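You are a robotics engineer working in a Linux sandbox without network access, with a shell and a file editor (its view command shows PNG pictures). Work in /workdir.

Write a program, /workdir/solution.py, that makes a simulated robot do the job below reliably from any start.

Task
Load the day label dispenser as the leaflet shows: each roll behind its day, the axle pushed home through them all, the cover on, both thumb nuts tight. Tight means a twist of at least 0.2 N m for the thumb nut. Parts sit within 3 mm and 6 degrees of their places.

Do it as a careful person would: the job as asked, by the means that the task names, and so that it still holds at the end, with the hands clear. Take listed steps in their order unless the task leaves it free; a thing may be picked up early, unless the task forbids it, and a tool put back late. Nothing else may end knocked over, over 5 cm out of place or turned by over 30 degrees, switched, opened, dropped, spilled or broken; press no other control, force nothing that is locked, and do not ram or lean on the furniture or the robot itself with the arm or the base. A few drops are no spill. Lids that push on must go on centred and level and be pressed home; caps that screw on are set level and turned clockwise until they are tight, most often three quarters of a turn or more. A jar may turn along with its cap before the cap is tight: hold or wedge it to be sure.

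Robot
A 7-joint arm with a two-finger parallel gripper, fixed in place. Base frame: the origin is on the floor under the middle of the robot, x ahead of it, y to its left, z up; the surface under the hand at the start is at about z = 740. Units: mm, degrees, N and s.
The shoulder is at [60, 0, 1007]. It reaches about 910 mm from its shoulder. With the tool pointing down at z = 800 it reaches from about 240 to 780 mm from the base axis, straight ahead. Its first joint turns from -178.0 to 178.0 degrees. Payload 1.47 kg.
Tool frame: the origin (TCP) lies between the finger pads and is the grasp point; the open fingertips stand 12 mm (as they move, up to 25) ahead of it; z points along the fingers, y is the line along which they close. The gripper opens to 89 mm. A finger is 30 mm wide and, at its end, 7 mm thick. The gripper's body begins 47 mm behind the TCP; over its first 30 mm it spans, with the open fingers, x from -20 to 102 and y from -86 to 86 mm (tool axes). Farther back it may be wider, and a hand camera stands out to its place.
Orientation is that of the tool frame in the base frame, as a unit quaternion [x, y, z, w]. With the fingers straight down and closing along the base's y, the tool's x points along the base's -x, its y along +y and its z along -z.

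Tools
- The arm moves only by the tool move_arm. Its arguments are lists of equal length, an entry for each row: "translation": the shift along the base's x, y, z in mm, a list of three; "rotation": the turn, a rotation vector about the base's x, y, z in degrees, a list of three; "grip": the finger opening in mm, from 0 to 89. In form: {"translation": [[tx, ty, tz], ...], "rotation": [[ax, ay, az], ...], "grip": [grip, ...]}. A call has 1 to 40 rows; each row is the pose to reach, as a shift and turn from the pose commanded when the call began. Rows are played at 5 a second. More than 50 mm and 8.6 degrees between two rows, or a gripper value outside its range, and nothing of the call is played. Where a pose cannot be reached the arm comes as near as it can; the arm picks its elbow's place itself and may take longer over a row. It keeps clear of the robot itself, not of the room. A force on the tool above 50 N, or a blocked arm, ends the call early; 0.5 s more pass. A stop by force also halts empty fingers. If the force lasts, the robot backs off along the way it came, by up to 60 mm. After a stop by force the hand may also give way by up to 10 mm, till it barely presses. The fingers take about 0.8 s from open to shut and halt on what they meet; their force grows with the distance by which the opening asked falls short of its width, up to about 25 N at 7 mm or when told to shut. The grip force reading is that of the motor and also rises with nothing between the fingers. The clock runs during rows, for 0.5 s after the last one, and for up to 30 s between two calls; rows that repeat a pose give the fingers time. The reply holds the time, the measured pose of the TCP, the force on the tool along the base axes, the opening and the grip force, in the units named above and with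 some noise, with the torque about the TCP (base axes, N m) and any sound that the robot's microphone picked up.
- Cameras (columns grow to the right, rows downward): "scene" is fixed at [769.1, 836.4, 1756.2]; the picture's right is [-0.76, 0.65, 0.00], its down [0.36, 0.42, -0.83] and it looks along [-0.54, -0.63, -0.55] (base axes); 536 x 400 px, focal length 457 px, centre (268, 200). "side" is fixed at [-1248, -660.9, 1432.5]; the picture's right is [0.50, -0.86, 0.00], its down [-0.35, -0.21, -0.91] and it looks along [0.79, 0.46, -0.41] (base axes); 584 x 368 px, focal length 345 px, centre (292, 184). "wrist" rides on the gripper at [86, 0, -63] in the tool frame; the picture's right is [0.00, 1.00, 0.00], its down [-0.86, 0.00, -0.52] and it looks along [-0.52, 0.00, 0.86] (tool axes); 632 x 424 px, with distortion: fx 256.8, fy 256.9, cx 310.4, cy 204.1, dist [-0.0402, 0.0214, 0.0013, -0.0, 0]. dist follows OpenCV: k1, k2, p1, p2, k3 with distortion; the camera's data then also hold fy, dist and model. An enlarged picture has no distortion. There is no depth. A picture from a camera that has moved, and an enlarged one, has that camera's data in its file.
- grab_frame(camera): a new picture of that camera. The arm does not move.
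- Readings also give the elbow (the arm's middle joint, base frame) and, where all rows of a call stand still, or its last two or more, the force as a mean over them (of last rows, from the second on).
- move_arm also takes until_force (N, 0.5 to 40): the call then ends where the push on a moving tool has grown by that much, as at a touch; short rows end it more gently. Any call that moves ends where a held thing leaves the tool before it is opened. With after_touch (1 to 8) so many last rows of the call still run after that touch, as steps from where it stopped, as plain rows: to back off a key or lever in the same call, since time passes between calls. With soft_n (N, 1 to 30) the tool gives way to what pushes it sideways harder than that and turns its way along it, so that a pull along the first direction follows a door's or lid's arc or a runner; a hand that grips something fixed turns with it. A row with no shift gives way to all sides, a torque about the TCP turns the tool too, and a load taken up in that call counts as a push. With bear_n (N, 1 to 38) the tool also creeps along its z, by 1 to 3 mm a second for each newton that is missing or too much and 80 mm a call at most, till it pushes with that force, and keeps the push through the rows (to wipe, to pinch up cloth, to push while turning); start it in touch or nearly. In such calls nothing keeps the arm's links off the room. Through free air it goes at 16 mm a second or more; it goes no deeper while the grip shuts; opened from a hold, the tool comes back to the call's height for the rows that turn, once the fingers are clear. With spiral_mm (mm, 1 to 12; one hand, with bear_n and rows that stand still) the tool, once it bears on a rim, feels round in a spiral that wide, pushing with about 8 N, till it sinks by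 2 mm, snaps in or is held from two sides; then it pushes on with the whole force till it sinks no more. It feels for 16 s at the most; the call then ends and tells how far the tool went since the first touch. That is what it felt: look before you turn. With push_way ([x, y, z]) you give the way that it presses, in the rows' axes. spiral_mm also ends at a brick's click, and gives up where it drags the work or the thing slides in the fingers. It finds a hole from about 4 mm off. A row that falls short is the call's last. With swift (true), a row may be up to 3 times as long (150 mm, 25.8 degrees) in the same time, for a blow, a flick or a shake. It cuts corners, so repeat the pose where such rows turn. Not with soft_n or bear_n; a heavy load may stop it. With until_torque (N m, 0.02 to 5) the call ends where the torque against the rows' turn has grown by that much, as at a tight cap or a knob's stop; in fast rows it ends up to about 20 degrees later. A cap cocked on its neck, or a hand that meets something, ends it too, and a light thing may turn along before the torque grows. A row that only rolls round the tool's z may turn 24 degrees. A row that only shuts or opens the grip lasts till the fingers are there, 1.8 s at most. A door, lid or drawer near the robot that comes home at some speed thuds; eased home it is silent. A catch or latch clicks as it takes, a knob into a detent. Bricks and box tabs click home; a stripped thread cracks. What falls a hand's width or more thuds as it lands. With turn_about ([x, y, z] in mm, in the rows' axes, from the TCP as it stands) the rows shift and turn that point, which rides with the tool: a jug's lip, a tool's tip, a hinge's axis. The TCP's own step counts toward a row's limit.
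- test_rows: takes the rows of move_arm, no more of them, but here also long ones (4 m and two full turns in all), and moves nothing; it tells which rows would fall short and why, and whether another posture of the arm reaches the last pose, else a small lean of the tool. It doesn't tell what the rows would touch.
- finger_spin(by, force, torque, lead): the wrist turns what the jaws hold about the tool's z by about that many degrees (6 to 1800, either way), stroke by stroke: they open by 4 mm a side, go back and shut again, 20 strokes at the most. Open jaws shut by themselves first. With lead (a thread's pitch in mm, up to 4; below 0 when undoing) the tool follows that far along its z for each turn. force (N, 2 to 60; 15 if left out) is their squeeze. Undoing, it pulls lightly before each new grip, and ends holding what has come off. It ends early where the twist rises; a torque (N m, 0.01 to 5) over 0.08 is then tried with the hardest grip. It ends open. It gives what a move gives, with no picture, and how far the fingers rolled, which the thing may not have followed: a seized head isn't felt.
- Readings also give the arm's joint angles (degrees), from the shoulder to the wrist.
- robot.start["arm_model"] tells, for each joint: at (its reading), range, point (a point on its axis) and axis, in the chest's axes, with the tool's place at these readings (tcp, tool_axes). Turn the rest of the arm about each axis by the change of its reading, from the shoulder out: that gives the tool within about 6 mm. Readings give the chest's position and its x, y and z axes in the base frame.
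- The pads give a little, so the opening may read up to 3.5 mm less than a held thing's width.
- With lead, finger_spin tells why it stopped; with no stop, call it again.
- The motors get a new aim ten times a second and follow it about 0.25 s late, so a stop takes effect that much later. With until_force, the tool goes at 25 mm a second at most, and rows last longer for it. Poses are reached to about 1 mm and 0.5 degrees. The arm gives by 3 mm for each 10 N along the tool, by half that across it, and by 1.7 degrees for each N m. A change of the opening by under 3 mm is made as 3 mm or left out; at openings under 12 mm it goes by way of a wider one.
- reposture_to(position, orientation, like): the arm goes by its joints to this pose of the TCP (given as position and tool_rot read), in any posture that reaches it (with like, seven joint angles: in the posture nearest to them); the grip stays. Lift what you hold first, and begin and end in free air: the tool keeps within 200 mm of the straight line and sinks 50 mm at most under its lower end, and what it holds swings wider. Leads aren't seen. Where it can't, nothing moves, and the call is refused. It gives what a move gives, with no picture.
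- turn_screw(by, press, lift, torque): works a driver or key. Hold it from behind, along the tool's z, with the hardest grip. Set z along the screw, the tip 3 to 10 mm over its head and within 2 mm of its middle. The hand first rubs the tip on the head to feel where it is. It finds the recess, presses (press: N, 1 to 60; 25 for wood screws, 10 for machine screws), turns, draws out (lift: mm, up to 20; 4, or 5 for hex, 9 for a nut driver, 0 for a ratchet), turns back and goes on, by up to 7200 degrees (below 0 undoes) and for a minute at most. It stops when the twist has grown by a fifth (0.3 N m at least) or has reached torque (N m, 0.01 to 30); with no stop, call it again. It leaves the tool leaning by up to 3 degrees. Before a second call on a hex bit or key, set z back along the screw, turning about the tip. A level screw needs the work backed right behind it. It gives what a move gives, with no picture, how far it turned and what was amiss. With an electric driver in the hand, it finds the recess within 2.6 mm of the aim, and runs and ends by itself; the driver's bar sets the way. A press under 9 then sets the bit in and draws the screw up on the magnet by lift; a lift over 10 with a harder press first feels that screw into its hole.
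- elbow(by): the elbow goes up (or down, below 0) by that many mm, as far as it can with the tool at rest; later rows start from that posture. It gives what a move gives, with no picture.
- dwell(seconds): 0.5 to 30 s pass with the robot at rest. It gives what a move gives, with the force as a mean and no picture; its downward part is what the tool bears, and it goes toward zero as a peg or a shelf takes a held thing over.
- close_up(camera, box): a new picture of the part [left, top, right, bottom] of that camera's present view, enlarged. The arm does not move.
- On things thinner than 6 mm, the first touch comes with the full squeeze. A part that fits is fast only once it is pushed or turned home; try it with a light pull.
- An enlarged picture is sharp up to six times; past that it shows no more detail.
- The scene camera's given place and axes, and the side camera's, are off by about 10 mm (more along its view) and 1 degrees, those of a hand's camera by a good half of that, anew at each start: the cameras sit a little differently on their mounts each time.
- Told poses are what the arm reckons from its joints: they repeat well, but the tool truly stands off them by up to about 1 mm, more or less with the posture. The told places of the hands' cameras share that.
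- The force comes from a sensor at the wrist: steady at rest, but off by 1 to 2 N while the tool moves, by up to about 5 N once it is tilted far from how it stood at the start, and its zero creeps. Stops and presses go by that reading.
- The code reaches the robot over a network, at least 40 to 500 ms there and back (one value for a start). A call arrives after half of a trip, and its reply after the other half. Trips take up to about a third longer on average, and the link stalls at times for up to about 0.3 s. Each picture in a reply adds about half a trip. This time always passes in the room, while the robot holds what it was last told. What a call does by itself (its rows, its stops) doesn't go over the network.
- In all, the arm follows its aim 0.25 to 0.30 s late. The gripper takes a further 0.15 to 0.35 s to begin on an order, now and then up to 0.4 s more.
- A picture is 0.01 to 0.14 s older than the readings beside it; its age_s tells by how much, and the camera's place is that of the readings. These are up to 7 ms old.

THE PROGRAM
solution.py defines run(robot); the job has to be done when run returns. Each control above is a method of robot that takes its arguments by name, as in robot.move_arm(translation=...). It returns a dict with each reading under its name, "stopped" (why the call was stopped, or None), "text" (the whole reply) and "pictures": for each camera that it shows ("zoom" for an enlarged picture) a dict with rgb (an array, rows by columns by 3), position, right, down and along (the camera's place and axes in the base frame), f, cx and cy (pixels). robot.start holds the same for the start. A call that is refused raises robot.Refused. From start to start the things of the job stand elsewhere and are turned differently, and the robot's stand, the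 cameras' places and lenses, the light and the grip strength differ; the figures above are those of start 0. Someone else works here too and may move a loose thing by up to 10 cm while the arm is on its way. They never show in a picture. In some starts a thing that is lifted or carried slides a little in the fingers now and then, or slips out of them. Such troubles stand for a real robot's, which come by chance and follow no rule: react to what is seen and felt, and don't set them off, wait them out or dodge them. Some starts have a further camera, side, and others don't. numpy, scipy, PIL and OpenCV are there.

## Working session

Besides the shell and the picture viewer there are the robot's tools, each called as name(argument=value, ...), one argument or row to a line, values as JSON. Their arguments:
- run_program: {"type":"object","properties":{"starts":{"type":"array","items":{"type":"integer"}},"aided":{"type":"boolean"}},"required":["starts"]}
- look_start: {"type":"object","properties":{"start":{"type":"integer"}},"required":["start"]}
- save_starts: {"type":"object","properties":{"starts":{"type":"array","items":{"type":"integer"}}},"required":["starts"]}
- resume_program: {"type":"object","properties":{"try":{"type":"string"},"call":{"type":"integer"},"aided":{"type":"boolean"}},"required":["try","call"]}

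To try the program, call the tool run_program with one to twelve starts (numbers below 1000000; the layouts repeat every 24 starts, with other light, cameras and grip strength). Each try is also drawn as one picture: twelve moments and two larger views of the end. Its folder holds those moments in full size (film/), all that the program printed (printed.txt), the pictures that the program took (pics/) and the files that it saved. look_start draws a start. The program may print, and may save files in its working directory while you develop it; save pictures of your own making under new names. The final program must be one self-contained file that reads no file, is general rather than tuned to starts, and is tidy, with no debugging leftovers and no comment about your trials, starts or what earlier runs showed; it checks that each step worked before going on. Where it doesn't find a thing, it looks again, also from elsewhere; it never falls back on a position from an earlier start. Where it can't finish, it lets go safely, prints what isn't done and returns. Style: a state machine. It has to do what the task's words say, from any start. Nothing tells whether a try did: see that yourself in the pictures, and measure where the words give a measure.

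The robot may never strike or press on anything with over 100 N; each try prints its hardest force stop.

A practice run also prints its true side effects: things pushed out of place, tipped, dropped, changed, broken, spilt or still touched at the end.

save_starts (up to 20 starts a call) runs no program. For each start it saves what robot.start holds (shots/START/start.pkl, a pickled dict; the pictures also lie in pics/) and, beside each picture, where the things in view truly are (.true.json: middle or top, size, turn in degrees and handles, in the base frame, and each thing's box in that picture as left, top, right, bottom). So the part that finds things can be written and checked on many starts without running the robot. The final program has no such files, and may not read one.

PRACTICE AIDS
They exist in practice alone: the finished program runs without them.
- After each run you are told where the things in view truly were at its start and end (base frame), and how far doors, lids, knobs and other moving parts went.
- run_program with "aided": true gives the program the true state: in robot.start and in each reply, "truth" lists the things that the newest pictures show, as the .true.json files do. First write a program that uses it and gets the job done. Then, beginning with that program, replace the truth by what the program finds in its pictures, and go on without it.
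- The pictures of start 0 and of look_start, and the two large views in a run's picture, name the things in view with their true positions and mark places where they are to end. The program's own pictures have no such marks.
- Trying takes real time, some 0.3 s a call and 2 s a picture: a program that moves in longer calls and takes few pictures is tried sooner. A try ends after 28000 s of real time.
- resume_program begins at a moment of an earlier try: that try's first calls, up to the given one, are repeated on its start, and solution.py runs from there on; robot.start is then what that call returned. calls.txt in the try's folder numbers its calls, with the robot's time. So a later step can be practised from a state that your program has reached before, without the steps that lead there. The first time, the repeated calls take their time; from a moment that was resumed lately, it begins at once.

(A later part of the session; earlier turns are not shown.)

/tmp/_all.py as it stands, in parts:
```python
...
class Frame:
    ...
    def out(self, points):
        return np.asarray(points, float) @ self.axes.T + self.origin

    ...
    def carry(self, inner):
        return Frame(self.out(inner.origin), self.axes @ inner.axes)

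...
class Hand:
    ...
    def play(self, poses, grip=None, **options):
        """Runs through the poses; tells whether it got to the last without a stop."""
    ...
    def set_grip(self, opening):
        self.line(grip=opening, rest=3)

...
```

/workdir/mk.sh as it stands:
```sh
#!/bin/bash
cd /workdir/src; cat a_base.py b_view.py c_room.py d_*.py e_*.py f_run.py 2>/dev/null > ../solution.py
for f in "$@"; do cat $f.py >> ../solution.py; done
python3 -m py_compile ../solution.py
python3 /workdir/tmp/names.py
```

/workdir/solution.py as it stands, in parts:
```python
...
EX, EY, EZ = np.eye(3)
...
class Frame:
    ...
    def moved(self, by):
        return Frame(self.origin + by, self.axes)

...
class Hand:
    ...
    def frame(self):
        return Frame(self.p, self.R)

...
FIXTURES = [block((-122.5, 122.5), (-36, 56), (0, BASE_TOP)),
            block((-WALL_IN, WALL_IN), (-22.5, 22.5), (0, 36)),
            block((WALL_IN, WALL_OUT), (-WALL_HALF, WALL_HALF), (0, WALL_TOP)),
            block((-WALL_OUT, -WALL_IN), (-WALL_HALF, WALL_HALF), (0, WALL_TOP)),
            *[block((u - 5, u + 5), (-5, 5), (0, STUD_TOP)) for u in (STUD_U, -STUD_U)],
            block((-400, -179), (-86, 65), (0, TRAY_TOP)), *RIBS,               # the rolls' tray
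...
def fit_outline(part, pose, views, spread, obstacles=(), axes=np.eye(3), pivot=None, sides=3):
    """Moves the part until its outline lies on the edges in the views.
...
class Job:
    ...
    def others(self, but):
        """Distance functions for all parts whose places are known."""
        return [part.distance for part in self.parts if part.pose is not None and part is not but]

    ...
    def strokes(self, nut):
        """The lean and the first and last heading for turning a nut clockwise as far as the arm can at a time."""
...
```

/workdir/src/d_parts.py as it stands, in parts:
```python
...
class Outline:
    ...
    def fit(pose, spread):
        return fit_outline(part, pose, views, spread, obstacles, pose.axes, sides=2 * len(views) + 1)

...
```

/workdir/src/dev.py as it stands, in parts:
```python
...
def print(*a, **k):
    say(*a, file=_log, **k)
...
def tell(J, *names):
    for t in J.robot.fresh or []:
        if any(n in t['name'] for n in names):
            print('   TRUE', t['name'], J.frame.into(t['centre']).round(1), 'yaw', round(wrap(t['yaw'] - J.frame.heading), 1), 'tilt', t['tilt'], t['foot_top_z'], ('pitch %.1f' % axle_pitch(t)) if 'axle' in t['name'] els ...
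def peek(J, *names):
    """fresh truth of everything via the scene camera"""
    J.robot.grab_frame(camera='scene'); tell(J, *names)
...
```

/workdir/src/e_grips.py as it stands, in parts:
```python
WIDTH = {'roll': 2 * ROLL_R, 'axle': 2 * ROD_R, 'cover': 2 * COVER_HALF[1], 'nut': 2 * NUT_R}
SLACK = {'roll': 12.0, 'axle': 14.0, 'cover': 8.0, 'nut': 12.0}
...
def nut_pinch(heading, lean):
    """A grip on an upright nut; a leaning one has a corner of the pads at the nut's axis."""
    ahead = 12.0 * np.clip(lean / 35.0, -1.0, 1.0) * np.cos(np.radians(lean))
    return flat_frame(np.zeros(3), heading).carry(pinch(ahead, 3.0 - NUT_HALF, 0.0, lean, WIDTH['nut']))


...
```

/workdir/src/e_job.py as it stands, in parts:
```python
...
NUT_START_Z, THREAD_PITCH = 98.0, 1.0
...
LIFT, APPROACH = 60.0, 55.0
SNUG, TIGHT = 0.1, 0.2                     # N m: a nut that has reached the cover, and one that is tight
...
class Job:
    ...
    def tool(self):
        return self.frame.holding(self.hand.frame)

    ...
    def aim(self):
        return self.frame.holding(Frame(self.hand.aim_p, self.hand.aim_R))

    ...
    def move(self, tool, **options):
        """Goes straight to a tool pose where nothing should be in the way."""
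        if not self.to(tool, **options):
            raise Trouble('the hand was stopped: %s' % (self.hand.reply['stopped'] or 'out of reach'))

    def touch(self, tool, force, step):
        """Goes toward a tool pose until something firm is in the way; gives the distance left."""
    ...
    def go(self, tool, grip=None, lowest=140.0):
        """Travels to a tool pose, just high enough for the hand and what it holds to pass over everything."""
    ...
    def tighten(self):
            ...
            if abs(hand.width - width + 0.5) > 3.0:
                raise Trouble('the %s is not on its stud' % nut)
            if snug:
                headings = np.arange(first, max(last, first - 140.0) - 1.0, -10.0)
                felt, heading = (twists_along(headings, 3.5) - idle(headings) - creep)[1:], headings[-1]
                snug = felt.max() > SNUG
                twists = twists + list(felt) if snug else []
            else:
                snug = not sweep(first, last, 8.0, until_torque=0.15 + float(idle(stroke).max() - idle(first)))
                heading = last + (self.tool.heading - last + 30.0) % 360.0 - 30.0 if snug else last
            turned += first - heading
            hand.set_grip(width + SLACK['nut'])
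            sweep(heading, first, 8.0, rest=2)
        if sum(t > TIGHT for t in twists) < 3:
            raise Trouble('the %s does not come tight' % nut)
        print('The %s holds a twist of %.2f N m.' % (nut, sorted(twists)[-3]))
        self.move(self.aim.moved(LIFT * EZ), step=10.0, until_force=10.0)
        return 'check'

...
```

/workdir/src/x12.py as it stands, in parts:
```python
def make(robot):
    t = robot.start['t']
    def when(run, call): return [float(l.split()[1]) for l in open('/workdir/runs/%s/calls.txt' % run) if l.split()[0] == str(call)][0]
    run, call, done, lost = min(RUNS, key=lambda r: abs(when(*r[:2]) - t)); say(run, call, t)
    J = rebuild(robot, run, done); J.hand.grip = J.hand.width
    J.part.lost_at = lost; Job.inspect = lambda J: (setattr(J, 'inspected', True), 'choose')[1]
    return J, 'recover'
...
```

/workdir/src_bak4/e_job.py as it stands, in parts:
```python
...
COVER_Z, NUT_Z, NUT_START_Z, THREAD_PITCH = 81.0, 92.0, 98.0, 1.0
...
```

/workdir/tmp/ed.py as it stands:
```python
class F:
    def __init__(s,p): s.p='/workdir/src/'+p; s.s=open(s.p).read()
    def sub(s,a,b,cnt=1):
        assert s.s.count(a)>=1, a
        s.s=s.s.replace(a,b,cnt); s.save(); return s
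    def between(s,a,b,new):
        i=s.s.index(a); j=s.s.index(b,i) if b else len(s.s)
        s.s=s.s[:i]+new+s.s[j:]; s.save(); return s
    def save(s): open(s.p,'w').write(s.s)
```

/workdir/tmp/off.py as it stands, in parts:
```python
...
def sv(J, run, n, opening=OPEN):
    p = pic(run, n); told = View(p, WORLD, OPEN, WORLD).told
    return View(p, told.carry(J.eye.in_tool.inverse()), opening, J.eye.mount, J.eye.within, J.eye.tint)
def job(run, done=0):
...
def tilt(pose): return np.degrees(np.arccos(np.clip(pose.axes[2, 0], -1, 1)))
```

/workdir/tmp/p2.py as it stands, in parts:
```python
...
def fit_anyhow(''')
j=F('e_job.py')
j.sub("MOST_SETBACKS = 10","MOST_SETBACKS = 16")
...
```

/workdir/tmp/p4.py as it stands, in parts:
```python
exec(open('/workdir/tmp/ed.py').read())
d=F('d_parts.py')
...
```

```bash
cd /workdir && cp solution.py solution_v073.py && cat > tmp/v1.py <<'E'
exec(open('/workdir/tmp/off.py').read())
run='073_start139'
J=job(run,9); nut=J.parts[9]
print(J.frame.origin,J.frame.heading)
for ns in ((517,519,521),(765,768,771),(1013,1015,1017),(1186,)):
    views=[sv(J,run,n) for n in ns]
    pose,share=fit_outline(nut,nut.seat.moved(3*EZ),views,(2,2,7,3,3,3),FIXTURES+J.others(nut),np.eye(3),None,3)
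    print(ns,pose.origin,tilt(pose),share)
print(J.strokes(nut))
E
python3 tmp/v1.py; sed -n 455,530p runs/073_start139/calls.txt | awk '{printf "%s:%.1f ", $1, $2-p; p=$2}'; echo; sed -n 712,790p runs/073_start139/calls.txt | awk '{printf "%s:%.1f ", $1, $2-p; p=$2}'; sed -n 60,141p src/dev.py
```

```text
[775.13  45.51 740.04] 0.17884453158990873
(517, 519, 521) [116.69  -0.54  91.46] 0.1216406367269129 1.0
(765, 768, 771) [116.43  -0.71  91.96] 0.273971978286136 1.0
(1013, 1015, 1017) [116.67  -0.6   91.44] 0.11926901823691578 1.0
(1186,) [116.28  -0.68  92.24] 0.12943289179896086 1.0
(40, 37.97696918510497, -32.02303081489503)
455:982.1 456:2.0 457:2.9 458:1.2 459:3.0 460:0.9 461:3.3 462:0.1 463:3.3 464:0.1 465:3.3 466:0.1 467:0.9 468:5.3 469:0.0 470:0.3 471:0.2 472:3.6 473:0.0 474:0.3 475:4.8 476:2.0 477:0.9 478:1.0 479:0.9 480:0.9 481:1.0 482:0.9 483:1.0 484:1.0 485:0.9 486:0.8 487:0.8 488:0.8 489:2.1 490:3.3 491:1.8 492:2.8 493:2.0 494:2.8 495:1.8 496:2.8 497:1.8 498:3.2 499:1.9 500:2.8 501:2.0 502:3.2 503:1.8 504:2.8 505:1.8 506:2.9 507:1.8 508:2.9 509:1.8 510:3.2 511:1.8 512:2.9 513:2.0 514:3.0 515:1.8 516:2.8 517:1.8 518:3.2 519:1.9 520:2.8 521:1.8 522:3.2 523:1.8 524:2.8 525:1.8 526:2.9 527:1.8 528:2.8 529:1.8 530:2.8 
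712:1561.4 713:0.2 714:3.4 715:0.1 716:0.3 717:5.1 718:1.0 719:2.0 720:1.0 721:0.9 722:1.0 723:1.0 724:0.9 725:0.8 726:0.8 727:0.8 728:1.0 729:0.8 730:0.8 731:0.8 732:2.0 733:3.2 734:1.8 735:2.8 736:2.0 737:2.8 738:1.8 739:2.8 740:2.0 741:2.9 742:2.0 743:2.8 744:1.8 745:2.8 746:1.8 747:2.8 748:2.0 749:3.0 750:1.8 751:2.8 752:2.0 753:3.2 754:1.9 755:2.8 756:2.0 757:3.2 758:1.8 759:2.8 760:1.8 761:2.8 762:1.8 763:2.9 764:1.7 765:2.9 766:1.8 767:2.8 768:1.8 769:3.3 770:1.8 771:2.8 772:2.0 773:3.2 774:1.8 775:2.8 776:2.0 777:2.9 778:1.8 779:2.8 780:2.0 781:3.6 782:1.8 783:2.8 784:1.8 785:3.2 786:1.8 787:2.8 788:2.2 789:2.8 790:1.8 def peek(J, *names):
    """fresh truth of everything via the scene camera"""
    J.robot.grab_frame(camera='scene'); tell(J, *names)
def flat(o):
    if isinstance(o, Frame): return ('F', o.origin, o.axes)
    if isinstance(o, dict): return {k: flat(v) for k, v in o.items()}
    if isinstance(o, list): return [flat(v) for v in o]
    if type(o).__name__ == 'Part': return ('P', flat(dict(o.__dict__, bad_grips=[])))
    return o
def unflat(o):
    if isinstance(o, tuple) and len(o) == 3 and isinstance(o[0], str) and o[0] == 'F': return Frame(o[1], o[2])
    if isinstance(o, tuple) and len(o) == 2 and isinstance(o[0], str) and o[0] == 'P':
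        p = Part.__new__(Part); p.__dict__.update(unflat(o[1])); return p
    if isinstance(o, dict): return {k: unflat(v) for k, v in o.items()}
    if isinstance(o, list): return [unflat(v) for v in o]
    return o
def checkpoint(J, state):
    J.hand.note(J.robot.move_arm(translation=[[0, 0, 0]], rotation=[[0, 0, 0]], grip=[J.hand.grip]))
    d = dict(ip=J.parts.index(J.part) if J.part else None, job=flat({k: v for k, v in J.__dict__.items() if k not in ('robot', 'hand', 'eye', 'setbacks', 'traces', 'grip')}), eye=flat({k: v for k, v in J.eye.__dict__.items() if k not in ('robot', 'hand')}),
             aim=(J.hand.aim_p, J.hand.aim_R, J.hand.grip), n=J.robot.n, state=state, t=J.robot.t, p=J.hand.p, truth=J.robot.truth)
    pickle.dump(d, open('c%04d.ck' % J.robot.n, 'wb')); print('CHECKPOINT', state, J.robot.n, J.robot.t)
def make(robot):
    robot.start.setdefault('arm_model', pickle.load(open('/workdir/tmp/model0.pk', 'rb')))
    robot = Spy(robot)
    if robot.start['t'] < 1:
        J = Job(robot); JOB[0] = J; return J, 'locate'
    best = None
    for f in sorted(glob.glob('/workdir/runs/*/c*.ck'), reverse=True):
        d = pickle.load(open(f, 'rb'))
        e = abs(d['t'] - robot.start['t']) * 0.02 + np.abs(d['p'] - robot.start['position']).max()
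        if best is None or e < best[0]: best = (e, f, d)
    e, f, d = best; say('resume from', f, e)
    J = Job.__new__(Job); JOB[0] = J; J.robot = robot; J.hand = Hand(robot); J.hand.aim_p, J.hand.aim_R, J.hand.grip = d['aim']
    J.eye = Eye.__new__(Eye); J.eye.__dict__.update(unflat(d['eye'])); J.eye.robot, J.eye.hand = robot, J.hand
    J.__dict__.update(unflat(d['job'])); J.axle, J.cover = J.parts[7:9]; J.setbacks = {}; J.traces = []; J.__dict__.setdefault('inspected', True); [(p.__dict__.setdefault('lost_at', None), p.__dict__.setdefault('bad_grips', []), p.__dict__.setdefault('missed_at', []), p.__dict__.setdefault('cramped_at', None)) for p in J.parts]; J.part = J.parts[d['ip']] if d['ip'] is not None else None; robot.n = d['n']; robot.truth = {**d['truth'], **robot.truth}
    return J, d['state']
def axle_pitch(t):
    ext = t['foot_top_z'][1] - t['foot_top_z'][0]; tilt = np.radians(t['tilt'])
    ps = np.radians(np.arange(0, 30, 0.05)); r = np.arccos(np.clip(np.cos(tilt) / np.cos(ps), -1, 1))
    return np.degrees(ps[np.abs(262 * np.sin(ps) + 22 * np.cos(ps) * (np.abs(np.cos(r)) + np.sin(r)) - ext).argmin()])
_measure = Job.measure
def measure(self, part, guess, view, *a, **k):
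    f = 'w%04d.pk' % view.n; d = pickle.load(open(f, 'rb')); d['tag'] = '%s %s' % (STATE[0], part)
    d['extra'] = flat(dict(kind=part.kind, name=part.name, guess=guess, a=list(a), k=k)); pickle.dump(d, open(f, 'wb'))
    pose, share = _measure(self, part, guess, view, *a, **k)
    key = {'roll': part.name + ' label', 'axle': 'axle', 'cover': 'cover', 'nut': 'thumb'}[part.kind]
    T = [t for t in self.robot.fresh or [] if key in t['name']]
    s = ''
    if T:
        t = min(T, key=lambda t: np.linalg.norm(self.frame.into(t['centre']) - pose.origin))
        s = 'err %s true yaw %.1f tilt %s' % ((pose.origin - self.frame.into(t['centre'])).round(1), wrap(t['yaw'] - self.frame.heading), t['tilt'])
    print('  MEASURE w%04d' % self.robot.n, part, 'q %.2f' % share, pose.origin.round(1), 'moved', (pose.origin - guess.origin).round(1), part.turn_onto(guess, pose).round(1), 'h %.1f z %.1f' % (pose.heading, np.degrees(np.arcsin(pose.axes[2, 0]))), s)
    TAG[0] = STATE[0]; EXTRA[0] = None
    return pose, share
Job.measure = measure
STATE = ['']
def final(J):
    T = J.robot.truth
    if not all(p.done for p in J.parts) or 'clear cover' not in T: return
    J.go(J.vantage(np.array([-60.0, 0, 50]), 330.0, (0.2, 0.4, -1)), OPEN); J.eye.look(); T = J.robot.truth
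    nuts = sorted((J.frame.into(t['centre']) for t in J.robot.fresh if 'thumb' in t['name']), key=lambda p: p[0])
    if len(nuts) < 2: print('FINAL nuts unseen'); return
    o = (nuts[0] + nuts[1]) / 2 - NUT_Z * EZ
    e = lambda k, p: J.frame.into(T[k]['centre']) - o - p.seat.origin
    rolls = np.array([e(p.name + ' label roll', p) for p in J.parts[:7]])
    print('FINAL rolls', np.abs(rolls).max(0).round(1), 'axle', e('axle rod', J.axle).round(1), 'cover', e('clear cover', J.cover).round(1))

_anyhow = fit_anyhow
def fit_anyhow(part, place, views, obstacles):
    J = JOB[0]; t0 = time.process_time(); pose, share = _anyhow(part, place, views, obstacles)
    pickle.dump(dict(ns=[v.n for v in views], place=flat(place), kind=part.kind, name=part.name), open('x%04d.ex' % J.robot.n, 'wb'))
    key = part.name + ' label' if part.kind == 'roll' else part.kind if part.kind != 'nut' else 'thumb'
    T = [t for v in views for t in v.truth or [] if key in t['name']]; s = ''
    if T:
        t = min(T, key=lambda t: np.linalg.norm(J.frame.into(t['centre']) - pose.origin))
        s = 'err %s true yaw %.1f tilt %s' % ((pose.origin - J.frame.into(t['centre'])).round(1), wrap(t['yaw'] - J.frame.heading), t['tilt'])
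    print('  EXAMINE', [v.n for v in views], part, 'q %.2f' % share, pose.origin.round(1), 'h %.0f tilt %.0f' % (pose.heading, np.degrees(np.arccos(pose.axes[2, 2 if part.kind == 'cover' else 0]))), s, '%.1fs' % (time.process_time() - t0))
    return pose, share
_fit = np.polynomial.Polynomial.fit
def _pfit(x, y, deg):
    p = _fit(x, y, deg); print('  IDLE', np.round(y, 2), 'res', np.abs(p(x) - y).max().round(3), 'range %.0f' % np.ptp(x)); return p
np.polynomial.Polynomial.fit = staticmethod(_pfit)
```

```bash
cd /workdir && cat > src/x13.py <<'E'
RUNS = [('073_start139', 460, 9, None)]
E
cat > src/x16.py <<'E'
def run(robot):
    J, _ = make(robot); robot = J.robot; robot.verbose = True
    nut = J.part; nut.pose = nut.seat; hand = J.hand; width = WIDTH['nut']
    peek(J, 'thumb')
    lean, first, last = J.strokes(nut); print(lean, first, last)
    def at(heading): return nut_pinch(heading, lean).moved(nut.seat.origin)
    def sweep(start, end, pace, rest=0, **options):
        headings = list(np.linspace(start, end, int(np.ceil(abs(end - start) / pace)) + 1)[1:]) + [end] * rest
        poses = [J.frame.carry(at(heading)) for heading in headings]
        return hand.play([(pose.origin, pose.axes) for pose in poses], **options)
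    def twist(): return (hand.moment + np.cross(hand.p - J.frame.out(nut.seat.origin), hand.force) / 1000.0)[2]
    def along(hs, pace):
        r = [twist()]
        for a, b in zip(hs, hs[1:]): sweep(a, b, pace); r.append(twist())
        return np.array(r)
    J.go(at(last).moved(20.0 * EZ), width + SLACK['nut'], lowest=0.0); J.touch(at(last), 5.0, 3.0)
    stroke = np.linspace(last, first, 13)
    idle = np.polynomial.Polynomial.fit(stroke, along(stroke, 8.0), 3)
    for k in range(6):
        creep = twist() - idle(first)
        hand.set_grip(0.0)
        if k % 2 == 0:
            print('FAST', sweep(first, last, 8.0, until_torque=0.15 + float(idle(stroke).max() - idle(first))), twist() - idle(last) - creep)
            heading = last + (J.tool.heading - last + 30.0) % 360.0 - 30.0
        else:
            hs = np.arange(first, last - 1, -10.0); print('SLOW', along(hs, 3.5) - idle(hs) - creep); heading = hs[-1]
        hand.set_grip(width + SLACK['nut']); sweep(heading, first, 8.0, rest=2)
        J.robot.grab_frame(camera='wrist'); tell(J, 'thumb')
    J.move(J.aim.moved(LIFT * EZ), step=10.0)
E
./mk.sh dev rb m x12 x13 x16; sed -n 458,461p runs/073_start139/calls.txt
```

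```text
458 988.2 s move_arm
459 991.2 s move_arm
460 992.1 s elbow
461 995.4 s move_arm
```

resume_program(
  try="073_start139",
  call=460,
  aided=true,
)

```text
start 139: the program ran to its end; ended at 1089 s after 66 calls; force stops 0; side effects: none; picture: runs/074_start139/film.png
truly, at the start (base frame, mm): blue label roll middle [457.0, 79.0, 770.0], turned -90.0 degrees; yellow label roll middle [541.0, -7.0, 770.0], turned -90.0 degrees; red label roll middle [401.0, 79.0, 770.0], turned -90.0 degrees; brown label roll middle [569.0, 79.0, 770.0], turned -90.0 degrees; green label roll middle [429.0, -7.0, 770.0], turned -90.0 degrees; orange label roll middle [513.0, 79.0, 770.0], turned -90.0 degrees; black label roll middle [485.0, -7.0, 770.0], turned -90.0 degrees; axle rod middle [710.0, 225.0, 748.0], turned -159.0 degrees; clear cover middle [775.0, -41.0, 755.0], turned -178.0 degrees; thumb nut middle [545.0, 208.0, 748.0], turned -157.0 degrees; thumb nut middle [456.0, 210.0, 748.0], turned -76.0 degrees
truly, at the end (base frame, mm): blue label roll middle [869.0, 43.0, 786.0], turned 90.0 degrees; yellow label roll middle [837.0, 46.0, 786.0], turned -90.0 degrees; red label roll middle [807.0, 43.0, 786.0], turned 90.0 degrees; brown label roll middle [776.0, 46.0, 786.0], turned -90.0 degrees; green label roll middle [745.0, 46.0, 786.0], turned -90.0 degrees; orange label roll middle [714.0, 46.0, 786.0], turned -90.0 degrees; black label roll middle [684.0, 46.0, 786.0], turned -90.0 degrees; axle rod middle [762.0, 46.0, 785.0], turned 180.0 degrees; clear cover middle [776.0, 45.0, 821.0], turned -180.0 degrees; thumb nut middle [545.0, 208.0, 748.0], turned -157.0 degrees; thumb nut middle [892.0, 45.0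, 832.0], turned 167.0 degrees; spacer sleeve middle [1140.0, 0.0, 752.0], turned 180.0 degrees; bearing ring middle [1140.0, 100.0, 745.0], turned 180.0 degrees; spindle nut middle [1140.0, -100.0, 749.0], turned 180.0 degrees; day label leaflet middle [663.0, -234.0, 873.0], turned -177.0 degrees
073_start139 460 992.1
```

```bash
cd /workdir && cut -c1-210 runs/074_start139/log.txt
```

```text
   TRUE thumb nut [-229.6  163.2    8. ] yaw -157.2 tilt 0 [740.0, 756.0]  
   TRUE thumb nut [116.9  -0.9  92. ] yaw 169.8 tilt 0 [824.0, 840.0]  
40 37.97696918510497 -32.02303081489503
   [3 t=997.9] 24  p=[111.7   3.6 135.8] F=[-2.4 -0.6 -0.1] M=[ 0.03 -0.26  0.15] w=38.7 gf=0.0 j=[16, 67, -21, 43, -12, 41, 52]   
   [4 t=998.9] 2  p=[111.    2.9 135.5] F=[-2.3 -0.5  0. ] M=[ 0.06 -0.25  0.16] w=38.7 gf=0.1 j=[16, 67, -20, 43, -12, 41, 52]   
   [5 t=1000.9] 7 {'until_force': 5.0} p=[111.1   3.3 116.1] F=[-2.2 -0.5  0.1] M=[ 0.07 -0.25  0.16] w=38.7 gf=0.1 j=[16, 68, -20, 43, -12, 39, 53]   
   [6 t=1001.7] 1  p=[110.6   3.7 115.9] F=[-2.4 -0.3  0. ] M=[ 0.05 -0.27  0.15] w=38.7 gf=0.1 j=[15, 65, -18, 50, -12, 33, 47]   
   [7 t=1002.7] 1  p=[110.8   2.3 115. ] F=[-2.5 -0.2 -0.2] M=[ 0.02 -0.31  0.1 ] w=38.7 gf=0.0 j=[13, 63, -15, 55, -12, 28, 40]   
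   [8 t=1003.6] 1  p=[110.    1.6 115.9] F=[-2.5 -0.5 -0.2] M=[ 0.04 -0.3   0.1 ] w=38.7 gf=0.1 j=[10, 60, -11, 59, -13, 23, 33]   
   [9 t=1004.6] 1  p=[110.1   0.7 115.8] F=[-2.7  0.1  0. ] M=[-0.02 -0.31  0.04] w=38.7 gf=0.1 j=[7, 59, -5, 61, -12, 20, 25]   
   [10 t=1005.5] 1  p=[109.6   0.  116.5] F=[-2.5  0.1 -0.1] M=[-0.01 -0.29 -0.01] w=38.7 gf=0.1 j=[3, 59, 0, 62, -12, 19, 16]   
   [11 t=1006.5] 1  p=[109.9  -0.9 115.6] F=[-2.4  0.2 -0.1] M=[-0.03 -0.27 -0.03] w=38.7 gf=0.0 j=[-1, 59, 6, 62, -12, 18, 7]   
   [12 t=1007.5] 1  p=[109.7  -1.5 115.4] F=[-2.6  0.2 -0.1] M=[-0.03 -0.3  -0.05] w=38.7 gf=0.1 j=[-5, 60, 13, 62, -12, 18, -1]   
   SWIVEL 13 -21 [-9.8, 61.7, 20.0, 60.9, -11.8, 20.9, -11.4]
   [13 t=1008.6] 1  p=[110.6  -2.  115.3] F=[-2.2  0.5 -0.2] M=[-0.05 -0.27 -0.09] w=38.7 gf=0.1 j=[-9, 61, 20, 60, -11, 20, -11]   
   [14 t=1009.4] 1  p=[110.2  -1.8 116. ] F=[-2.   0.7 -0.3] M=[-0.06 -0.25 -0.12] w=38.7 gf=0.1 j=[-13, 63, 25, 59, -11, 23, -20]   
   [15 t=1010.4] 1  p=[110.4  -3.9 115.2] F=[-2.1  0.4 -0.2] M=[-0.05 -0.25 -0.13] w=38.7 gf=0.0 j=[-15, 65, 30, 56, -10, 27, -28]   
   [16 t=1011.2] 1  p=[110.8  -3.8 115.5] F=[-2.2  1.3 -0.2] M=[-0.12 -0.26 -0.21] w=38.7 gf=0.1 j=[-16, 68, 34, 51, -10, 32, -36]   
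   SWIVEL 17 -41 [-17.0, 72.0, 38.2, 44.9, -10.0, 39.0, -44.7]
   [17 t=1012.0] 1  p=[111.   -4.3 115.8] F=[-2.2  0.7 -0.2] M=[-0.07 -0.27 -0.18] w=38.7 gf=0.1 j=[-17, 72, 38, 44, -10, 39, -44]   
  IDLE [ 0.17  0.16  0.11  0.11  0.04 -0.01 -0.03 -0.06 -0.1  -0.13 -0.14 -0.23 -0.19] res 0.038 range 70
   [18 t=1014.0] 4  p=[111.7  -5.9 115.8] F=[-0.4 -0.2 -0.2] M=[-0.11 -0.32 -0.13] w=26.4 gf=25.1 j=[-17, 72, 38, 44, -10, 39, -44]   
   SWIVEL 19 14 [16.7, 68.8, -21.6, 44.3, -11.3, 39.4, 52.2]
   [19 t=1017.2] 9 {'until_torque': 0.5348500227917081} p=[110.9   2.2 115.6] F=[-2.8 -2.9  0.3] M=[-0.01 -0.29  0.47] w=26.8 gf=25.1 j=[16, 68, -21, 44, -11, 39, 52]   
FAST True 0.30277910068014635
   [20 t=1019.0] 4  p=[110.5   3.4 115.8] F=[-2.2 -1.1  0.2] M=[ 0.04 -0.27  0.16] w=38.7 gf=0.1 j=[17, 68, -22, 45, -11, 38, 53]   
   SWIVEL 21 -40 [-16.5, 72.1, 37.4, 44.2, -9.0, 39.4, -44.8]
   [21 t=1021.8] 11  p=[111.3  -4.7 115.5] F=[-2.2  0.8 -0.3] M=[-0.08 -0.22 -0.17] w=38.7 gf=0.1 j=[-16, 72, 37, 44, -9, 39, -44]   
   TRUE thumb nut [-229.6  163.2    8. ] yaw -157.2 tilt 0 [740.0, 756.0]  
   TRUE thumb nut [116.9  -0.9  92. ] yaw 169.8 tilt 0 [824.0, 840.0]  
   [23 t=1023.9] 4  p=[111.8  -5.7 115.6] F=[-0.3 -0.3 -0. ] M=[-0.12 -0.26 -0.12] w=26.4 gf=24.5 j=[-16, 72, 37, 44, -9, 39, -44]   
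   [24 t=1025.1] 3  p=[112.   -4.2 115.6] F=[ 2.1 -1.4 -0.2] M=[-0.25 -0.44  0.12] w=26.4 gf=24.6 j=[-15, 66, 31, 53, -9, 29, -32]   
   [25 t=1026.3] 3  p=[111.   -3.6 116. ] F=[ 0.4 -1.3 -0.1] M=[-0.02 -0.27  0.05] w=26.8 gf=24.7 j=[-11, 62, 22, 59, -10, 22, -17]   
   SWIVEL 26 -13 [-4.7, 59.8, 11.7, 62.8, -10.7, 18.5, -1.4]
   [26 t=1027.5] 3  p=[109.9  -2.8 115.7] F=[-0.3 -1.4  0. ] M=[-0.03 -0.33 -0.03] w=26.4 gf=24.8 j=[-4, 59, 11, 62, -10, 18, -1]   
   [27 t=1028.8] 3  p=[110.8  -1.4 115.7] F=[ 3.7 -1.7  0. ] M=[-0.18 -0.43  0.29] w=26.4 gf=24.8 j=[2, 59, 0, 62, -11, 18, 13]   
   [28 t=1029.9] 3  p=[109.7  -0.1 115.7] F=[-3.5 -2.1  0.6] M=[-0.02 -0.24  0.21] w=26.8 gf=25.0 j=[9, 60, -9, 60, -10, 21, 28]   
   SWIVEL 29 12 [14.9, 63.4, -17.5, 54.8, -10.6, 29.1, 41.4]
   [29 t=1031.1] 3  p=[110.1   1.2 115.4] F=[-1.7 -2.3  0.6] M=[-0.06 -0.29  0.12] w=26.4 gf=25.4 j=[14, 63, -17, 54, -10, 29, 41]   
   [30 t=1032.3] 3  p=[110.8   2.4 115.6] F=[-2.8 -3.2  0.7] M=[-0.06 -0.25  0.45] w=26.4 gf=25.6 j=[17, 68, -22, 45, -10, 38, 52]   
SLOW [ 0.06  0.28  0.16  0.02  0.28  0.13 -0.01  0.28]
   [31 t=1034.4] 4  p=[110.    3.5 115.5] F=[-2.3 -1.2  0.2] M=[ 0.07 -0.25  0.17] w=38.7 gf=0.0 j=[17, 68, -23, 44, -10, 39, 52]   
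   SWIVEL 32 -39 [-16.6, 71.7, 36.9, 45.0, -7.9, 38.7, -45.3]
   [32 t=1037.2] 11  p=[111.1  -4.6 115.2] F=[-2.2  0.8 -0. ] M=[-0.06 -0.22 -0.15] w=38.7 gf=0.1 j=[-16, 71, 36, 45, -7, 38, -45]   
   TRUE thumb nut [-229.6  163.2    8. ] yaw -157.2 tilt 0 [740.0, 756.0]  
   TRUE thumb nut [116.9  -0.9  92. ] yaw 168.8 tilt 0 [824.0, 840.0]  
   [34 t=1039.1] 4  p=[111.7  -5.9 115.6] F=[-0.3 -0.4 -0. ] M=[-0.03 -0.28 -0.34] w=26.4 gf=24.3 j=[-16, 71, 36, 45, -7, 38, -45]   
   SWIVEL 35 13 [16.6, 68.5, -20.9, 44.9, -12.7, 39.0, 52.9]
   [35 t=1041.9] 9 {'until_torque': 0.5348500227917081} p=[110.7   2.2 115.7] F=[-0.2 -2.8  0.3] M=[-0.04 -0.32  0.49] w=26.4 gf=24.8 j=[16, 68, -20, 44, -12, 39, 52]   
FAST True 0.2881817484111584
   [36 t=1043.8] 4  p=[110.4   3.3 115.6] F=[-1.8 -1.1  0.2] M=[ 0.06 -0.24  0.16] w=38.7 gf=0.1 j=[16, 68, -21, 44, -12, 39, 53]   
   SWIVEL 37 -41 [-16.7, 72.3, 38.1, 44.1, -9.8, 39.5, -44.5]
   [37 t=1046.6] 11  p=[111.2  -4.6 115.6] F=[-2.2  0.9 -0.1] M=[-0.08 -0.24 -0.18] w=38.7 gf=0.1 j=[-16, 72, 38, 44, -9, 39, -44]   
   TRUE thumb nut [-229.6  163.2    8. ] yaw -157.2 tilt 0 [740.0, 756.0]  
   TRUE thumb nut [116.9  -0.9  92. ] yaw 168.8 tilt 0 [824.0, 840.0]  
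   [39 t=1048.7] 4  p=[112.   -5.7 116. ] F=[-0.7 -0.3 -0.2] M=[-0.14 -0.25 -0.18] w=26.4 gf=24.4 j=[-16, 72, 38, 44, -9, 39, -44]   
   [40 t=1049.9] 3  p=[112.4  -3.8 115.7] F=[ 5.5 -1.4 -0.2] M=[-0.05 -0.44  0.16] w=26.4 gf=24.8 j=[-15, 67, 32, 54, -10, 29, -31]   
   [41 t=1051.1] 3  p=[110.7  -3.7 115.9] F=[ 0.4 -2.6 -0.1] M=[-0.1  -0.34  0.08] w=26.8 gf=25.2 j=[-12, 62, 23, 60, -11, 22, -17]   
   SWIVEL 42 -15 [-5.2, 59.9, 12.4, 62.6, -11.8, 19.0, -1.2]
   [42 t=1052.4] 3  p=[109.7  -2.7 115.9] F=[-3.1 -2.8  0.9] M=[-0.09 -0.33 -0.08] w=26.4 gf=25.0 j=[-5, 59, 12, 62, -11, 19, -1]   
   [43 t=1053.6] 3  p=[110.9  -1.5 115.8] F=[ 4.4 -2.6 -0.1] M=[-0.07 -0.51  0.3 ] w=26.4 gf=24.6 j=[2, 59, 1, 62, -12, 18, 14]   
   [44 t=1054.8] 3  p=[109.8   0.1 115.8] F=[-2.8 -2.6  0.7] M=[-0.02 -0.28  0.25] w=26.8 gf=24.6 j=[9, 60, -9, 60, -12, 22, 29]   
   SWIVEL 45 11 [14.5, 63.2, -16.6, 55.0, -11.6, 29.1, 41.8]
   [45 t=1056.0] 3  p=[109.6   1.5 116. ] F=[-1.3 -2.9  0.9] M=[-0.   -0.3   0.15] w=26.4 gf=25.2 j=[14, 63, -16, 55, -11, 29, 41]   
   [46 t=1057.2] 3  p=[110.2   2.7 115.8] F=[-5.9 -2.9  2. ] M=[-0.1  -0.06  0.4 ] w=26.4 gf=24.8 j=[17, 68, -21, 44, -11, 39, 52]   
SLOW [ 0.01  0.35  0.21 -0.02  0.31  0.19  0.03  0.25]
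   [47 t=1059.4] 4  p=[110.2   2.7 115.8] F=[-2.3 -0.7  0.2] M=[ 0.06 -0.25  0.16] w=38.7 gf=0.1 j=[17, 68, -22, 44, -11, 39, 52]   
   SWIVEL 48 -39 [-16.8, 71.7, 37.4, 45.3, -8.9, 38.7, -44.9]
   [48 t=1062.2] 11  p=[110.7  -4.9 115.3] F=[-2.2  0.9 -0.2] M=[-0.07 -0.22 -0.15] w=38.5 gf=0.1 j=[-16, 71, 37, 45, -8, 38, -44]   
   TRUE thumb nut [-229.6  163.2    8. ] yaw -157.2 tilt 0 [740.0, 756.0]  
   TRUE thumb nut [116.9  -0.9  92. ] yaw 167.8 tilt 0 [824.0, 840.0]  
   [50 t=1064.4] 4  p=[111.4  -6.  115.6] F=[-0.2 -0.4 -0.2] M=[-0.05 -0.24 -0.17] w=26.4 gf=24.8 j=[-16, 71, 37, 45, -8, 38, -44]   
   SWIVEL 51 16 [17.4, 68.8, -22.9, 44.8, -10.0, 39.1, 51.9]
   [51 t=1067.6] 9 {'until_torque': 0.5348500227917081} p=[110.5   2.4 115.7] F=[-2.4 -2.1  0.6] M=[-0.11 -0.23  0.47] w=26.4 gf=25.2 j=[17, 68, -22, 44, -10, 39, 51]   
FAST True 0.2707378345913048
   [52 t=1069.4] 4  p=[110.    3.5 115.8] F=[-2.1 -0.9  0.1] M=[ 0.07 -0.25  0.17] w=38.5 gf=0.0 j=[17, 68, -23, 45, -10, 38, 52]   
   SWIVEL 53 -39 [-16.6, 71.3, 36.6, 45.7, -8.1, 38.3, -44.9]
   [53 t=1072.2] 11  p=[110.7  -4.4 115.2] F=[-2.1  0.7 -0.2] M=[-0.08 -0.26 -0.18] w=38.5 gf=0.0 j=[-16, 71, 36, 45, -8, 38, -44]   
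   TRUE thumb nut [-229.6  163.2    8. ] yaw -157.2 tilt 0 [740.0, 756.0]  
   TRUE thumb nut [116.9  -0.9  92. ] yaw 166.8 tilt 0 [824.0, 840.0]  
   [55 t=1074.3] 4  p=[111.7  -6.  115.5] F=[ 0.2 -0.3 -0.2] M=[-0.2  -0.35 -0.29] w=26.4 gf=25.0 j=[-16, 71, 36, 44, -8, 38, -45]   
   [56 t=1075.5] 3  p=[111.6  -4.6 115.6] F=[ 3.3 -1.4 -0.1] M=[-0.21 -0.51  0.12] w=26.4 gf=25.1 j=[-15, 66, 31, 54, -8, 29, -33]   
   [57 t=1076.7] 3  p=[110.3  -3.9 115.5] F=[ 0.8 -1.9 -0.1] M=[-0.14 -0.41  0.01] w=26.8 gf=24.6 j=[-11, 62, 21, 60, -9, 21, -17]   
   SWIVEL 58 -13 [-4.5, 59.7, 11.3, 62.8, -9.5, 18.7, -2.4]
   [58 t=1077.9] 3  p=[109.5  -2.8 115.6] F=[-2.3 -2.6  0.7] M=[-0.01 -0.23  0.  ] w=26.4 gf=24.6 j=[-4, 59, 11, 62, -9, 18, -2]   
   [59 t=1079.1] 3  p=[110.   -1.4 115.4] F=[ 1.8 -2.6 -0.3] M=[-0.22 -0.38  0.33] w=26.4 gf=24.4 j=[3, 59, 0, 62, -9, 18, 12]   
   [60 t=1080.3] 3  p=[109.5  -0.1 115.6] F=[-3.2 -2.4  0.8] M=[-0.06 -0.25  0.1 ] w=26.8 gf=25.3 j=[10, 60, -10, 60, -9, 21, 27]   
   SWIVEL 61 14 [15.8, 63.3, -18.8, 55.5, -9.4, 28.5, 41.3]
   [61 t=1081.5] 3  p=[109.3   1.5 115.5] F=[-2.2 -2.4  0.4] M=[-0.05 -0.27  0.11] w=26.8 gf=24.6 j=[15, 63, -18, 55, -9, 28, 41]   
   [62 t=1082.8] 3  p=[110.1   2.6 115.6] F=[-0.1 -3.3  0.5] M=[-0.25 -0.2   0.42] w=26.4 gf=24.2 j=[18, 68, -24, 45, -9, 38, 51]   
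SLOW [-0.09  0.3   0.13  0.06  0.33  0.04 -0.01  0.25]
   [63 t=1084.6] 4  p=[109.6   3.6 115.6] F=[-1.9 -1.1  0.2] M=[ 0.06 -0.25  0.17] w=38.5 gf=0.1 j=[18, 68, -23, 45, -8, 38, 52]   
   SWIVEL 64 -37 [-16.4, 71.2, 36.1, 45.4, -7.1, 38.7, -45.5]
   [64 t=1087.4] 11  p=[110.5  -4.  116.3] F=[-2.1  0.8 -0. ] M=[-0.07 -0.22 -0.17] w=38.5 gf=0.1 j=[-16, 71, 36, 45, -7, 38, -45]   
   TRUE thumb nut [-229.6  163.2    8. ] yaw -157.2 tilt 0 [740.0, 756.0]  
   TRUE thumb nut [116.9  -0.9  92. ] yaw 166.8 tilt 0 [824.0, 840.0]  
   [66 t=1089.3] 6  p=[110.2  -3.3 175.3] F=[-2.   0.6 -0.2] M=[-0.07 -0.24 -0.17] w=38.5 gf=0.1 j=[-15, 67, 35, 42, -6, 44, -43]   
```

```bash
cd /workdir && python3 - <<'E'
exec(open('/workdir/tmp/ed.py').read())
g=F('e_job.py')
g.sub('''                snug = not sweep(first, last, 8.0, until_torque=0.15 + float(idle(stroke).max() - idle(first)))
                heading = last + (self.tool.heading - last + 30.0) % 360.0 - 30.0 if snug else last
''','''                stopped = not sweep(first, last, 8.0, until_torque=1.5 * SNUG + float(idle(stroke).max() - idle(first)))
                heading = last + (self.tool.heading - last + 30.0) % 360.0 - 30.0 if stopped else last
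                run_down = THREAD_PITCH * turned / 360.0 > NUT_START_Z - NUT_Z
                snug = stopped or run_down or twist() - idle(last) - creep > 1.5 * SNUG
''')
E
cat > src/x13.py <<'E'
RUNS = [('073_start139', 460, 9, None)]
E
./mk.sh dev rb m x12 x13; awk 'length>125{print FNR": "length}' src/e_job.py
```

```text
(no output)
```

resume_program(
  try="073_start139",
  call=460,
  aided=true,
)

```text
start 139: the program ran to its end; ended at 2240 s after 390 calls; force stops 0; side effects: none; picture: runs/075_start139/film.png
truly, at the start (base frame, mm): blue label roll middle [457.0, 79.0, 770.0], turned -90.0 degrees; yellow label roll middle [541.0, -7.0, 770.0], turned -90.0 degrees; red label roll middle [401.0, 79.0, 770.0], turned -90.0 degrees; brown label roll middle [569.0, 79.0, 770.0], turned -90.0 degrees; green label roll middle [429.0, -7.0, 770.0], turned -90.0 degrees; orange label roll middle [513.0, 79.0, 770.0], turned -90.0 degrees; black label roll middle [485.0, -7.0, 770.0], turned -90.0 degrees; axle rod middle [710.0, 225.0, 748.0], turned -159.0 degrees; clear cover middle [775.0, -41.0, 755.0], turned -178.0 degrees; thumb nut middle [545.0, 208.0, 748.0], turned -157.0 degrees; thumb nut middle [456.0, 210.0, 748.0], turned -76.0 degrees
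truly, at the end (base frame, mm): blue label roll middle [869.0, 43.0, 786.0], turned 90.0 degrees; yellow label roll middle [837.0, 46.0, 786.0], turned -90.0 degrees; red label roll middle [807.0, 43.0, 786.0], turned 90.0 degrees; brown label roll middle [776.0, 46.0, 786.0], turned -90.0 degrees; green label roll middle [745.0, 46.0, 786.0], turned -90.0 degrees; orange label roll middle [714.0, 46.0, 786.0], turned -90.0 degrees; black label roll middle [684.0, 46.0, 786.0], turned -90.0 degrees; axle rod middle [762.0, 46.0, 785.0], turned 180.0 degrees; clear cover middle [776.0, 45.0, 821.0], turned -180.0 degrees; thumb nut middle [575.0, 201.0, 754.0], turned -90.0 degrees; thumb nut middle [892.0, 45.0, 832.0], turned 170.0 degrees; day label leaflet middle [663.0, -234.0, 873.0], turned -177.0 degrees
073_start139 460 992.1
end done calls 389 t 2240.2 ['MON nut', 'SUN nut']
```

```bash
cd /workdir && grep -n "STATE\|TROUBLE\|Setback\|EXAMINE\|MEASURE\|holds\|Not done" runs/075_start139/log.txt | cut -c1-200 | head -70; cat src/x12.py; grep -n "run_down" src/e_job.py
```

```text
1:STATE recover MON nut t=992
6:STATE choose MON nut t=994
8:STATE survey MON nut t=995
10:  MEASURE w0008 MON nut q 0.93 [-230.3  164.     8. ] moved [0.7 0.5 0. ] [-0. -0.  0.] h 99.2 z 90.0 err [-0.7  0.8  0.1] true yaw -157.2 tilt 0
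12:  MEASURE w0011 SUN nut q 1.00 [116.9   0.5  92. ] moved [ 0.4 -0.4  0. ] [ 0.  0. -0.] h -34.2 z 90.0 err [0.  1.4 0.1] true yaw 169.8 tilt 0
13:STATE choose MON nut t=1004
16:STATE take MON nut t=1005
19:  MEASURE w0015 MON nut q 0.97 [-230.5  163.4    8.6] moved [-0.2 -0.6  0.6] [-0. -0.  0.] h 119.1 z 90.0 err [-0.9  0.2  0.6] true yaw -157.2 tilt 0
20:  MEASURE w0015 MON nut q 0.95 [-230.3  163.7    8. ] moved [0. 0. 0.] [-0. -0.  0.] h 131.4 z 90.0 err [-0.6  0.5  0.1] true yaw -157.2 tilt 0
26:Setback: the MON nut needs a better grip.
27:STATE set_aside MON nut t=1026
33:STATE search MON nut t=1042
40:  EXAMINE [26, 29, 31] MON nut q 0.85 [-201.   152.    13.8] h 1 tilt 90 err [-0.3  0.9 -0.2] true yaw 89.8 tilt 90 2.1s
41:STATE choose MON nut t=1065
44:STATE take MON nut t=1068
46:  MEASURE w0035 MON nut q 0.96 [-200.2  151.9   15.3] moved [ 0.8 -0.   1.5] [-0.  -0.  -0.7] h 0.6 z -0.3 err [0.5 0.8 1.3] true yaw 89.8 tilt 90
47:  MEASURE w0035 MON nut q 0.97 [-200.9  152.    13.8] moved [0. 0. 0.] [ 0. -0. -0.] h 0.6 z -0.3 err [-0.3  0.9 -0.2] true yaw 89.8 tilt 90
52:Setback: the MON nut needs a better grip.
53:STATE set_aside MON nut t=1085
61:STATE search MON nut t=1105
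68:  EXAMINE [47, 50, 52] MON nut q 0.88 [-201.4  152.    13.9] h 180 tilt 90 err [ 0.3  0.9 -0.1] true yaw 89.8 tilt 90 2.3s
69:STATE choose MON nut t=1123
72:STATE take MON nut t=1126
76:  MEASURE w0057 MON nut q 0.96 [-201.9  152.8   14.6] moved [-0.5  0.7  0.7] [-0.   0.   0.1] h 179.7 z -0.0 err [-0.2  1.7  0.6] true yaw 89.8 tilt 90
77:  MEASURE w0057 MON nut q 0.96 [-201.5  152.6   13.9] moved [-0.  0.  0.] [ 0.  0. -0.] h 179.7 z -0.0 err [ 0.1  1.5 -0.1] true yaw 89.8 tilt 90
82:Setback: the MON nut needs a better grip.
83:STATE set_aside MON nut t=1159
90:STATE search MON nut t=1179
97:  EXAMINE [69, 72, 74] MON nut q 0.85 [-200.8  147.9   13.5] h 1 tilt 90 err [-1.1  0.8 -0.4] true yaw -90.2 tilt 90 2.3s
98:STATE choose MON nut t=1201
101:STATE take MON nut t=1205
103:  MEASURE w0078 MON nut q 0.96 [-200.1  147.5   15.4] moved [ 0.7 -0.4  1.9] [-0.  -0.  -0.9] h 0.5 z -0.4 err [-0.5  0.4  1.5] true yaw -90.2 tilt 90
104:  MEASURE w0078 MON nut q 0.99 [-201.1  147.6   13.5] moved [0.1 0.  0. ] [ 0. -0. -0.] h 0.5 z -0.4 err [-1.4  0.5 -0.4] true yaw -90.2 tilt 90
109:Setback: the MON nut needs a better grip.
110:STATE set_aside MON nut t=1222
117:STATE search MON nut t=1241
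124:  EXAMINE [89, 92, 94] MON nut q 0.88 [-201.3  148.9   13.6] h 179 tilt 90 err [ 0.4  0.8 -0.4] true yaw 89.8 tilt 90 2.3s
125:STATE choose MON nut t=1259
128:STATE take MON nut t=1262
132:  MEASURE w0099 MON nut q 0.95 [-202.   149.5   14.7] moved [-0.7  0.6  1.2] [0.  0.  0.6] h 179.8 z 0.2 err [-0.3  1.4  0.8] true yaw 89.8 tilt 90
133:  MEASURE w0099 MON nut q 0.96 [-201.4  149.1   13.6] moved [-0. -0.  0.] [ 0.  0. -0.] h 179.8 z 0.2 err [ 0.3  1.  -0.4] true yaw 89.8 tilt 90
138:Setback: the MON nut needs a better grip.
139:STATE set_aside MON nut t=1295
146:STATE search MON nut t=1315
153:  EXAMINE [111, 114, 116] MON nut q 0.84 [-201.   150.9   13.2] h 0 tilt 89 err [-1.4  0.8  0.2] true yaw -90.2 tilt 90 2.3s
154:STATE choose MON nut t=1338
157:STATE take MON nut t=1340
161:  MEASURE w0121 MON nut q 0.87 [-201.9  151.3   14.3] moved [-0.9  0.4  1.1] [ 0.   0.  -0.2] h 0.2 z 1.3 err [-2.3  1.2  1.3] true yaw -90.2 tilt 90
162:  MEASURE w0121 MON nut q 0.87 [-201.2  150.9   13.2] moved [ 0.1 -0.   0. ] [ 0.   0.  -0.1] h 0.1 z 1.3 err [-1.6  0.8  0.2] true yaw -90.2 tilt 90
167:Setback: the MON nut needs a better grip.
168:STATE set_aside MON nut t=1369
175:STATE search MON nut t=1389
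183:  EXAMINE [133, 136, 138] MON nut q 0.86 [-201.8  148.2   13.6] h 180 tilt 91 err [-0.1  1.1 -0.4] true yaw 90.8 tilt 90 2.6s
184:STATE choose MON nut t=1411
187:STATE take MON nut t=1415
191:  MEASURE w0143 MON nut q 0.98 [-202.9  148.6   15.1] moved [-1.1  0.4  1.5] [-0.   0.   0.7] h -179.4 z -0.8 err [-1.2  1.5  1.1] true yaw 90.8 tilt 90
192:  MEASURE w0143 MON nut q 1.00 [-202.   148.1   13.6] moved [-0.  0.  0.] [-0.  0. -0.] h -179.4 z -0.8 err [-0.4  1.  -0.4] true yaw 90.8 tilt 90
194:  MEASURE w0145 MON nut q 0.93 [-201.2  148.    14.6] moved [ 0.9 -0.1  1.1] [ 0.   0.  -0.1] h -179.5 z -0.8 err [0.5 0.9 0.7] true yaw 90.8 tilt 90
195:  MEASURE w0145 MON nut q 0.93 [-201.7  148.    13.6] moved [-0. -0.  0.] [-0. -0.  0.] h -179.5 z -0.8 err [-0.   0.9 -0.4] true yaw 90.8 tilt 90
200:Setback: the MON nut needs a better grip.
201:STATE set_aside MON nut t=1462
208:STATE search MON nut t=1482
215:  EXAMINE [157, 160, 162] MON nut q 0.83 [-201.1  152.    13.6] h 1 tilt 90 err [-0.5  0.9 -0.4] true yaw 89.8 tilt 90 2.5s
216:STATE choose MON nut t=1500
219:STATE take MON nut t=1504
221:  MEASURE w0166 MON nut q 0.94 [-200.6  151.9   14.8] moved [ 0.6 -0.1  1.2] [ 0.  -0.  -0.3] h 0.4 z 0.4 err [0.1 0.8 0.8] true yaw 89.8 tilt 90
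222:  MEASURE w0166 MON nut q 0.96 [-201.1  151.9   13.6] moved [0. 0. 0.] [ 0. -0. -0.] h 0.4 z 0.4 err [-0.5  0.8 -0.4] true yaw 89.8 tilt 90
227:Setback: the MON nut needs a better grip.
228:STATE set_aside MON nut t=1526
236:STATE search MON nut t=1546
def make(robot):
    t = robot.start['t']
    def when(run, call): return [float(l.split()[1]) for l in open('/workdir/runs/%s/calls.txt' % run) if l.split()[0] == str(call)][0]
    run, call, done, lost = min(RUNS, key=lambda r: abs(when(*r[:2]) - t)); say(run, call, t)
    J = rebuild(robot, run, done); J.hand.grip = J.hand.width
    J.part.lost_at = lost; Job.inspect = lambda J: (setattr(J, 'inspected', True), 'choose')[1]
    return J, 'recover'
MAXT = 18
696:                run_down = THREAD_PITCH * turned / 360.0 > NUT_START_Z - NUT_Z
697:                snug = stopped or run_down or twist() - idle(last) - creep > 1.5 * SNUG
```

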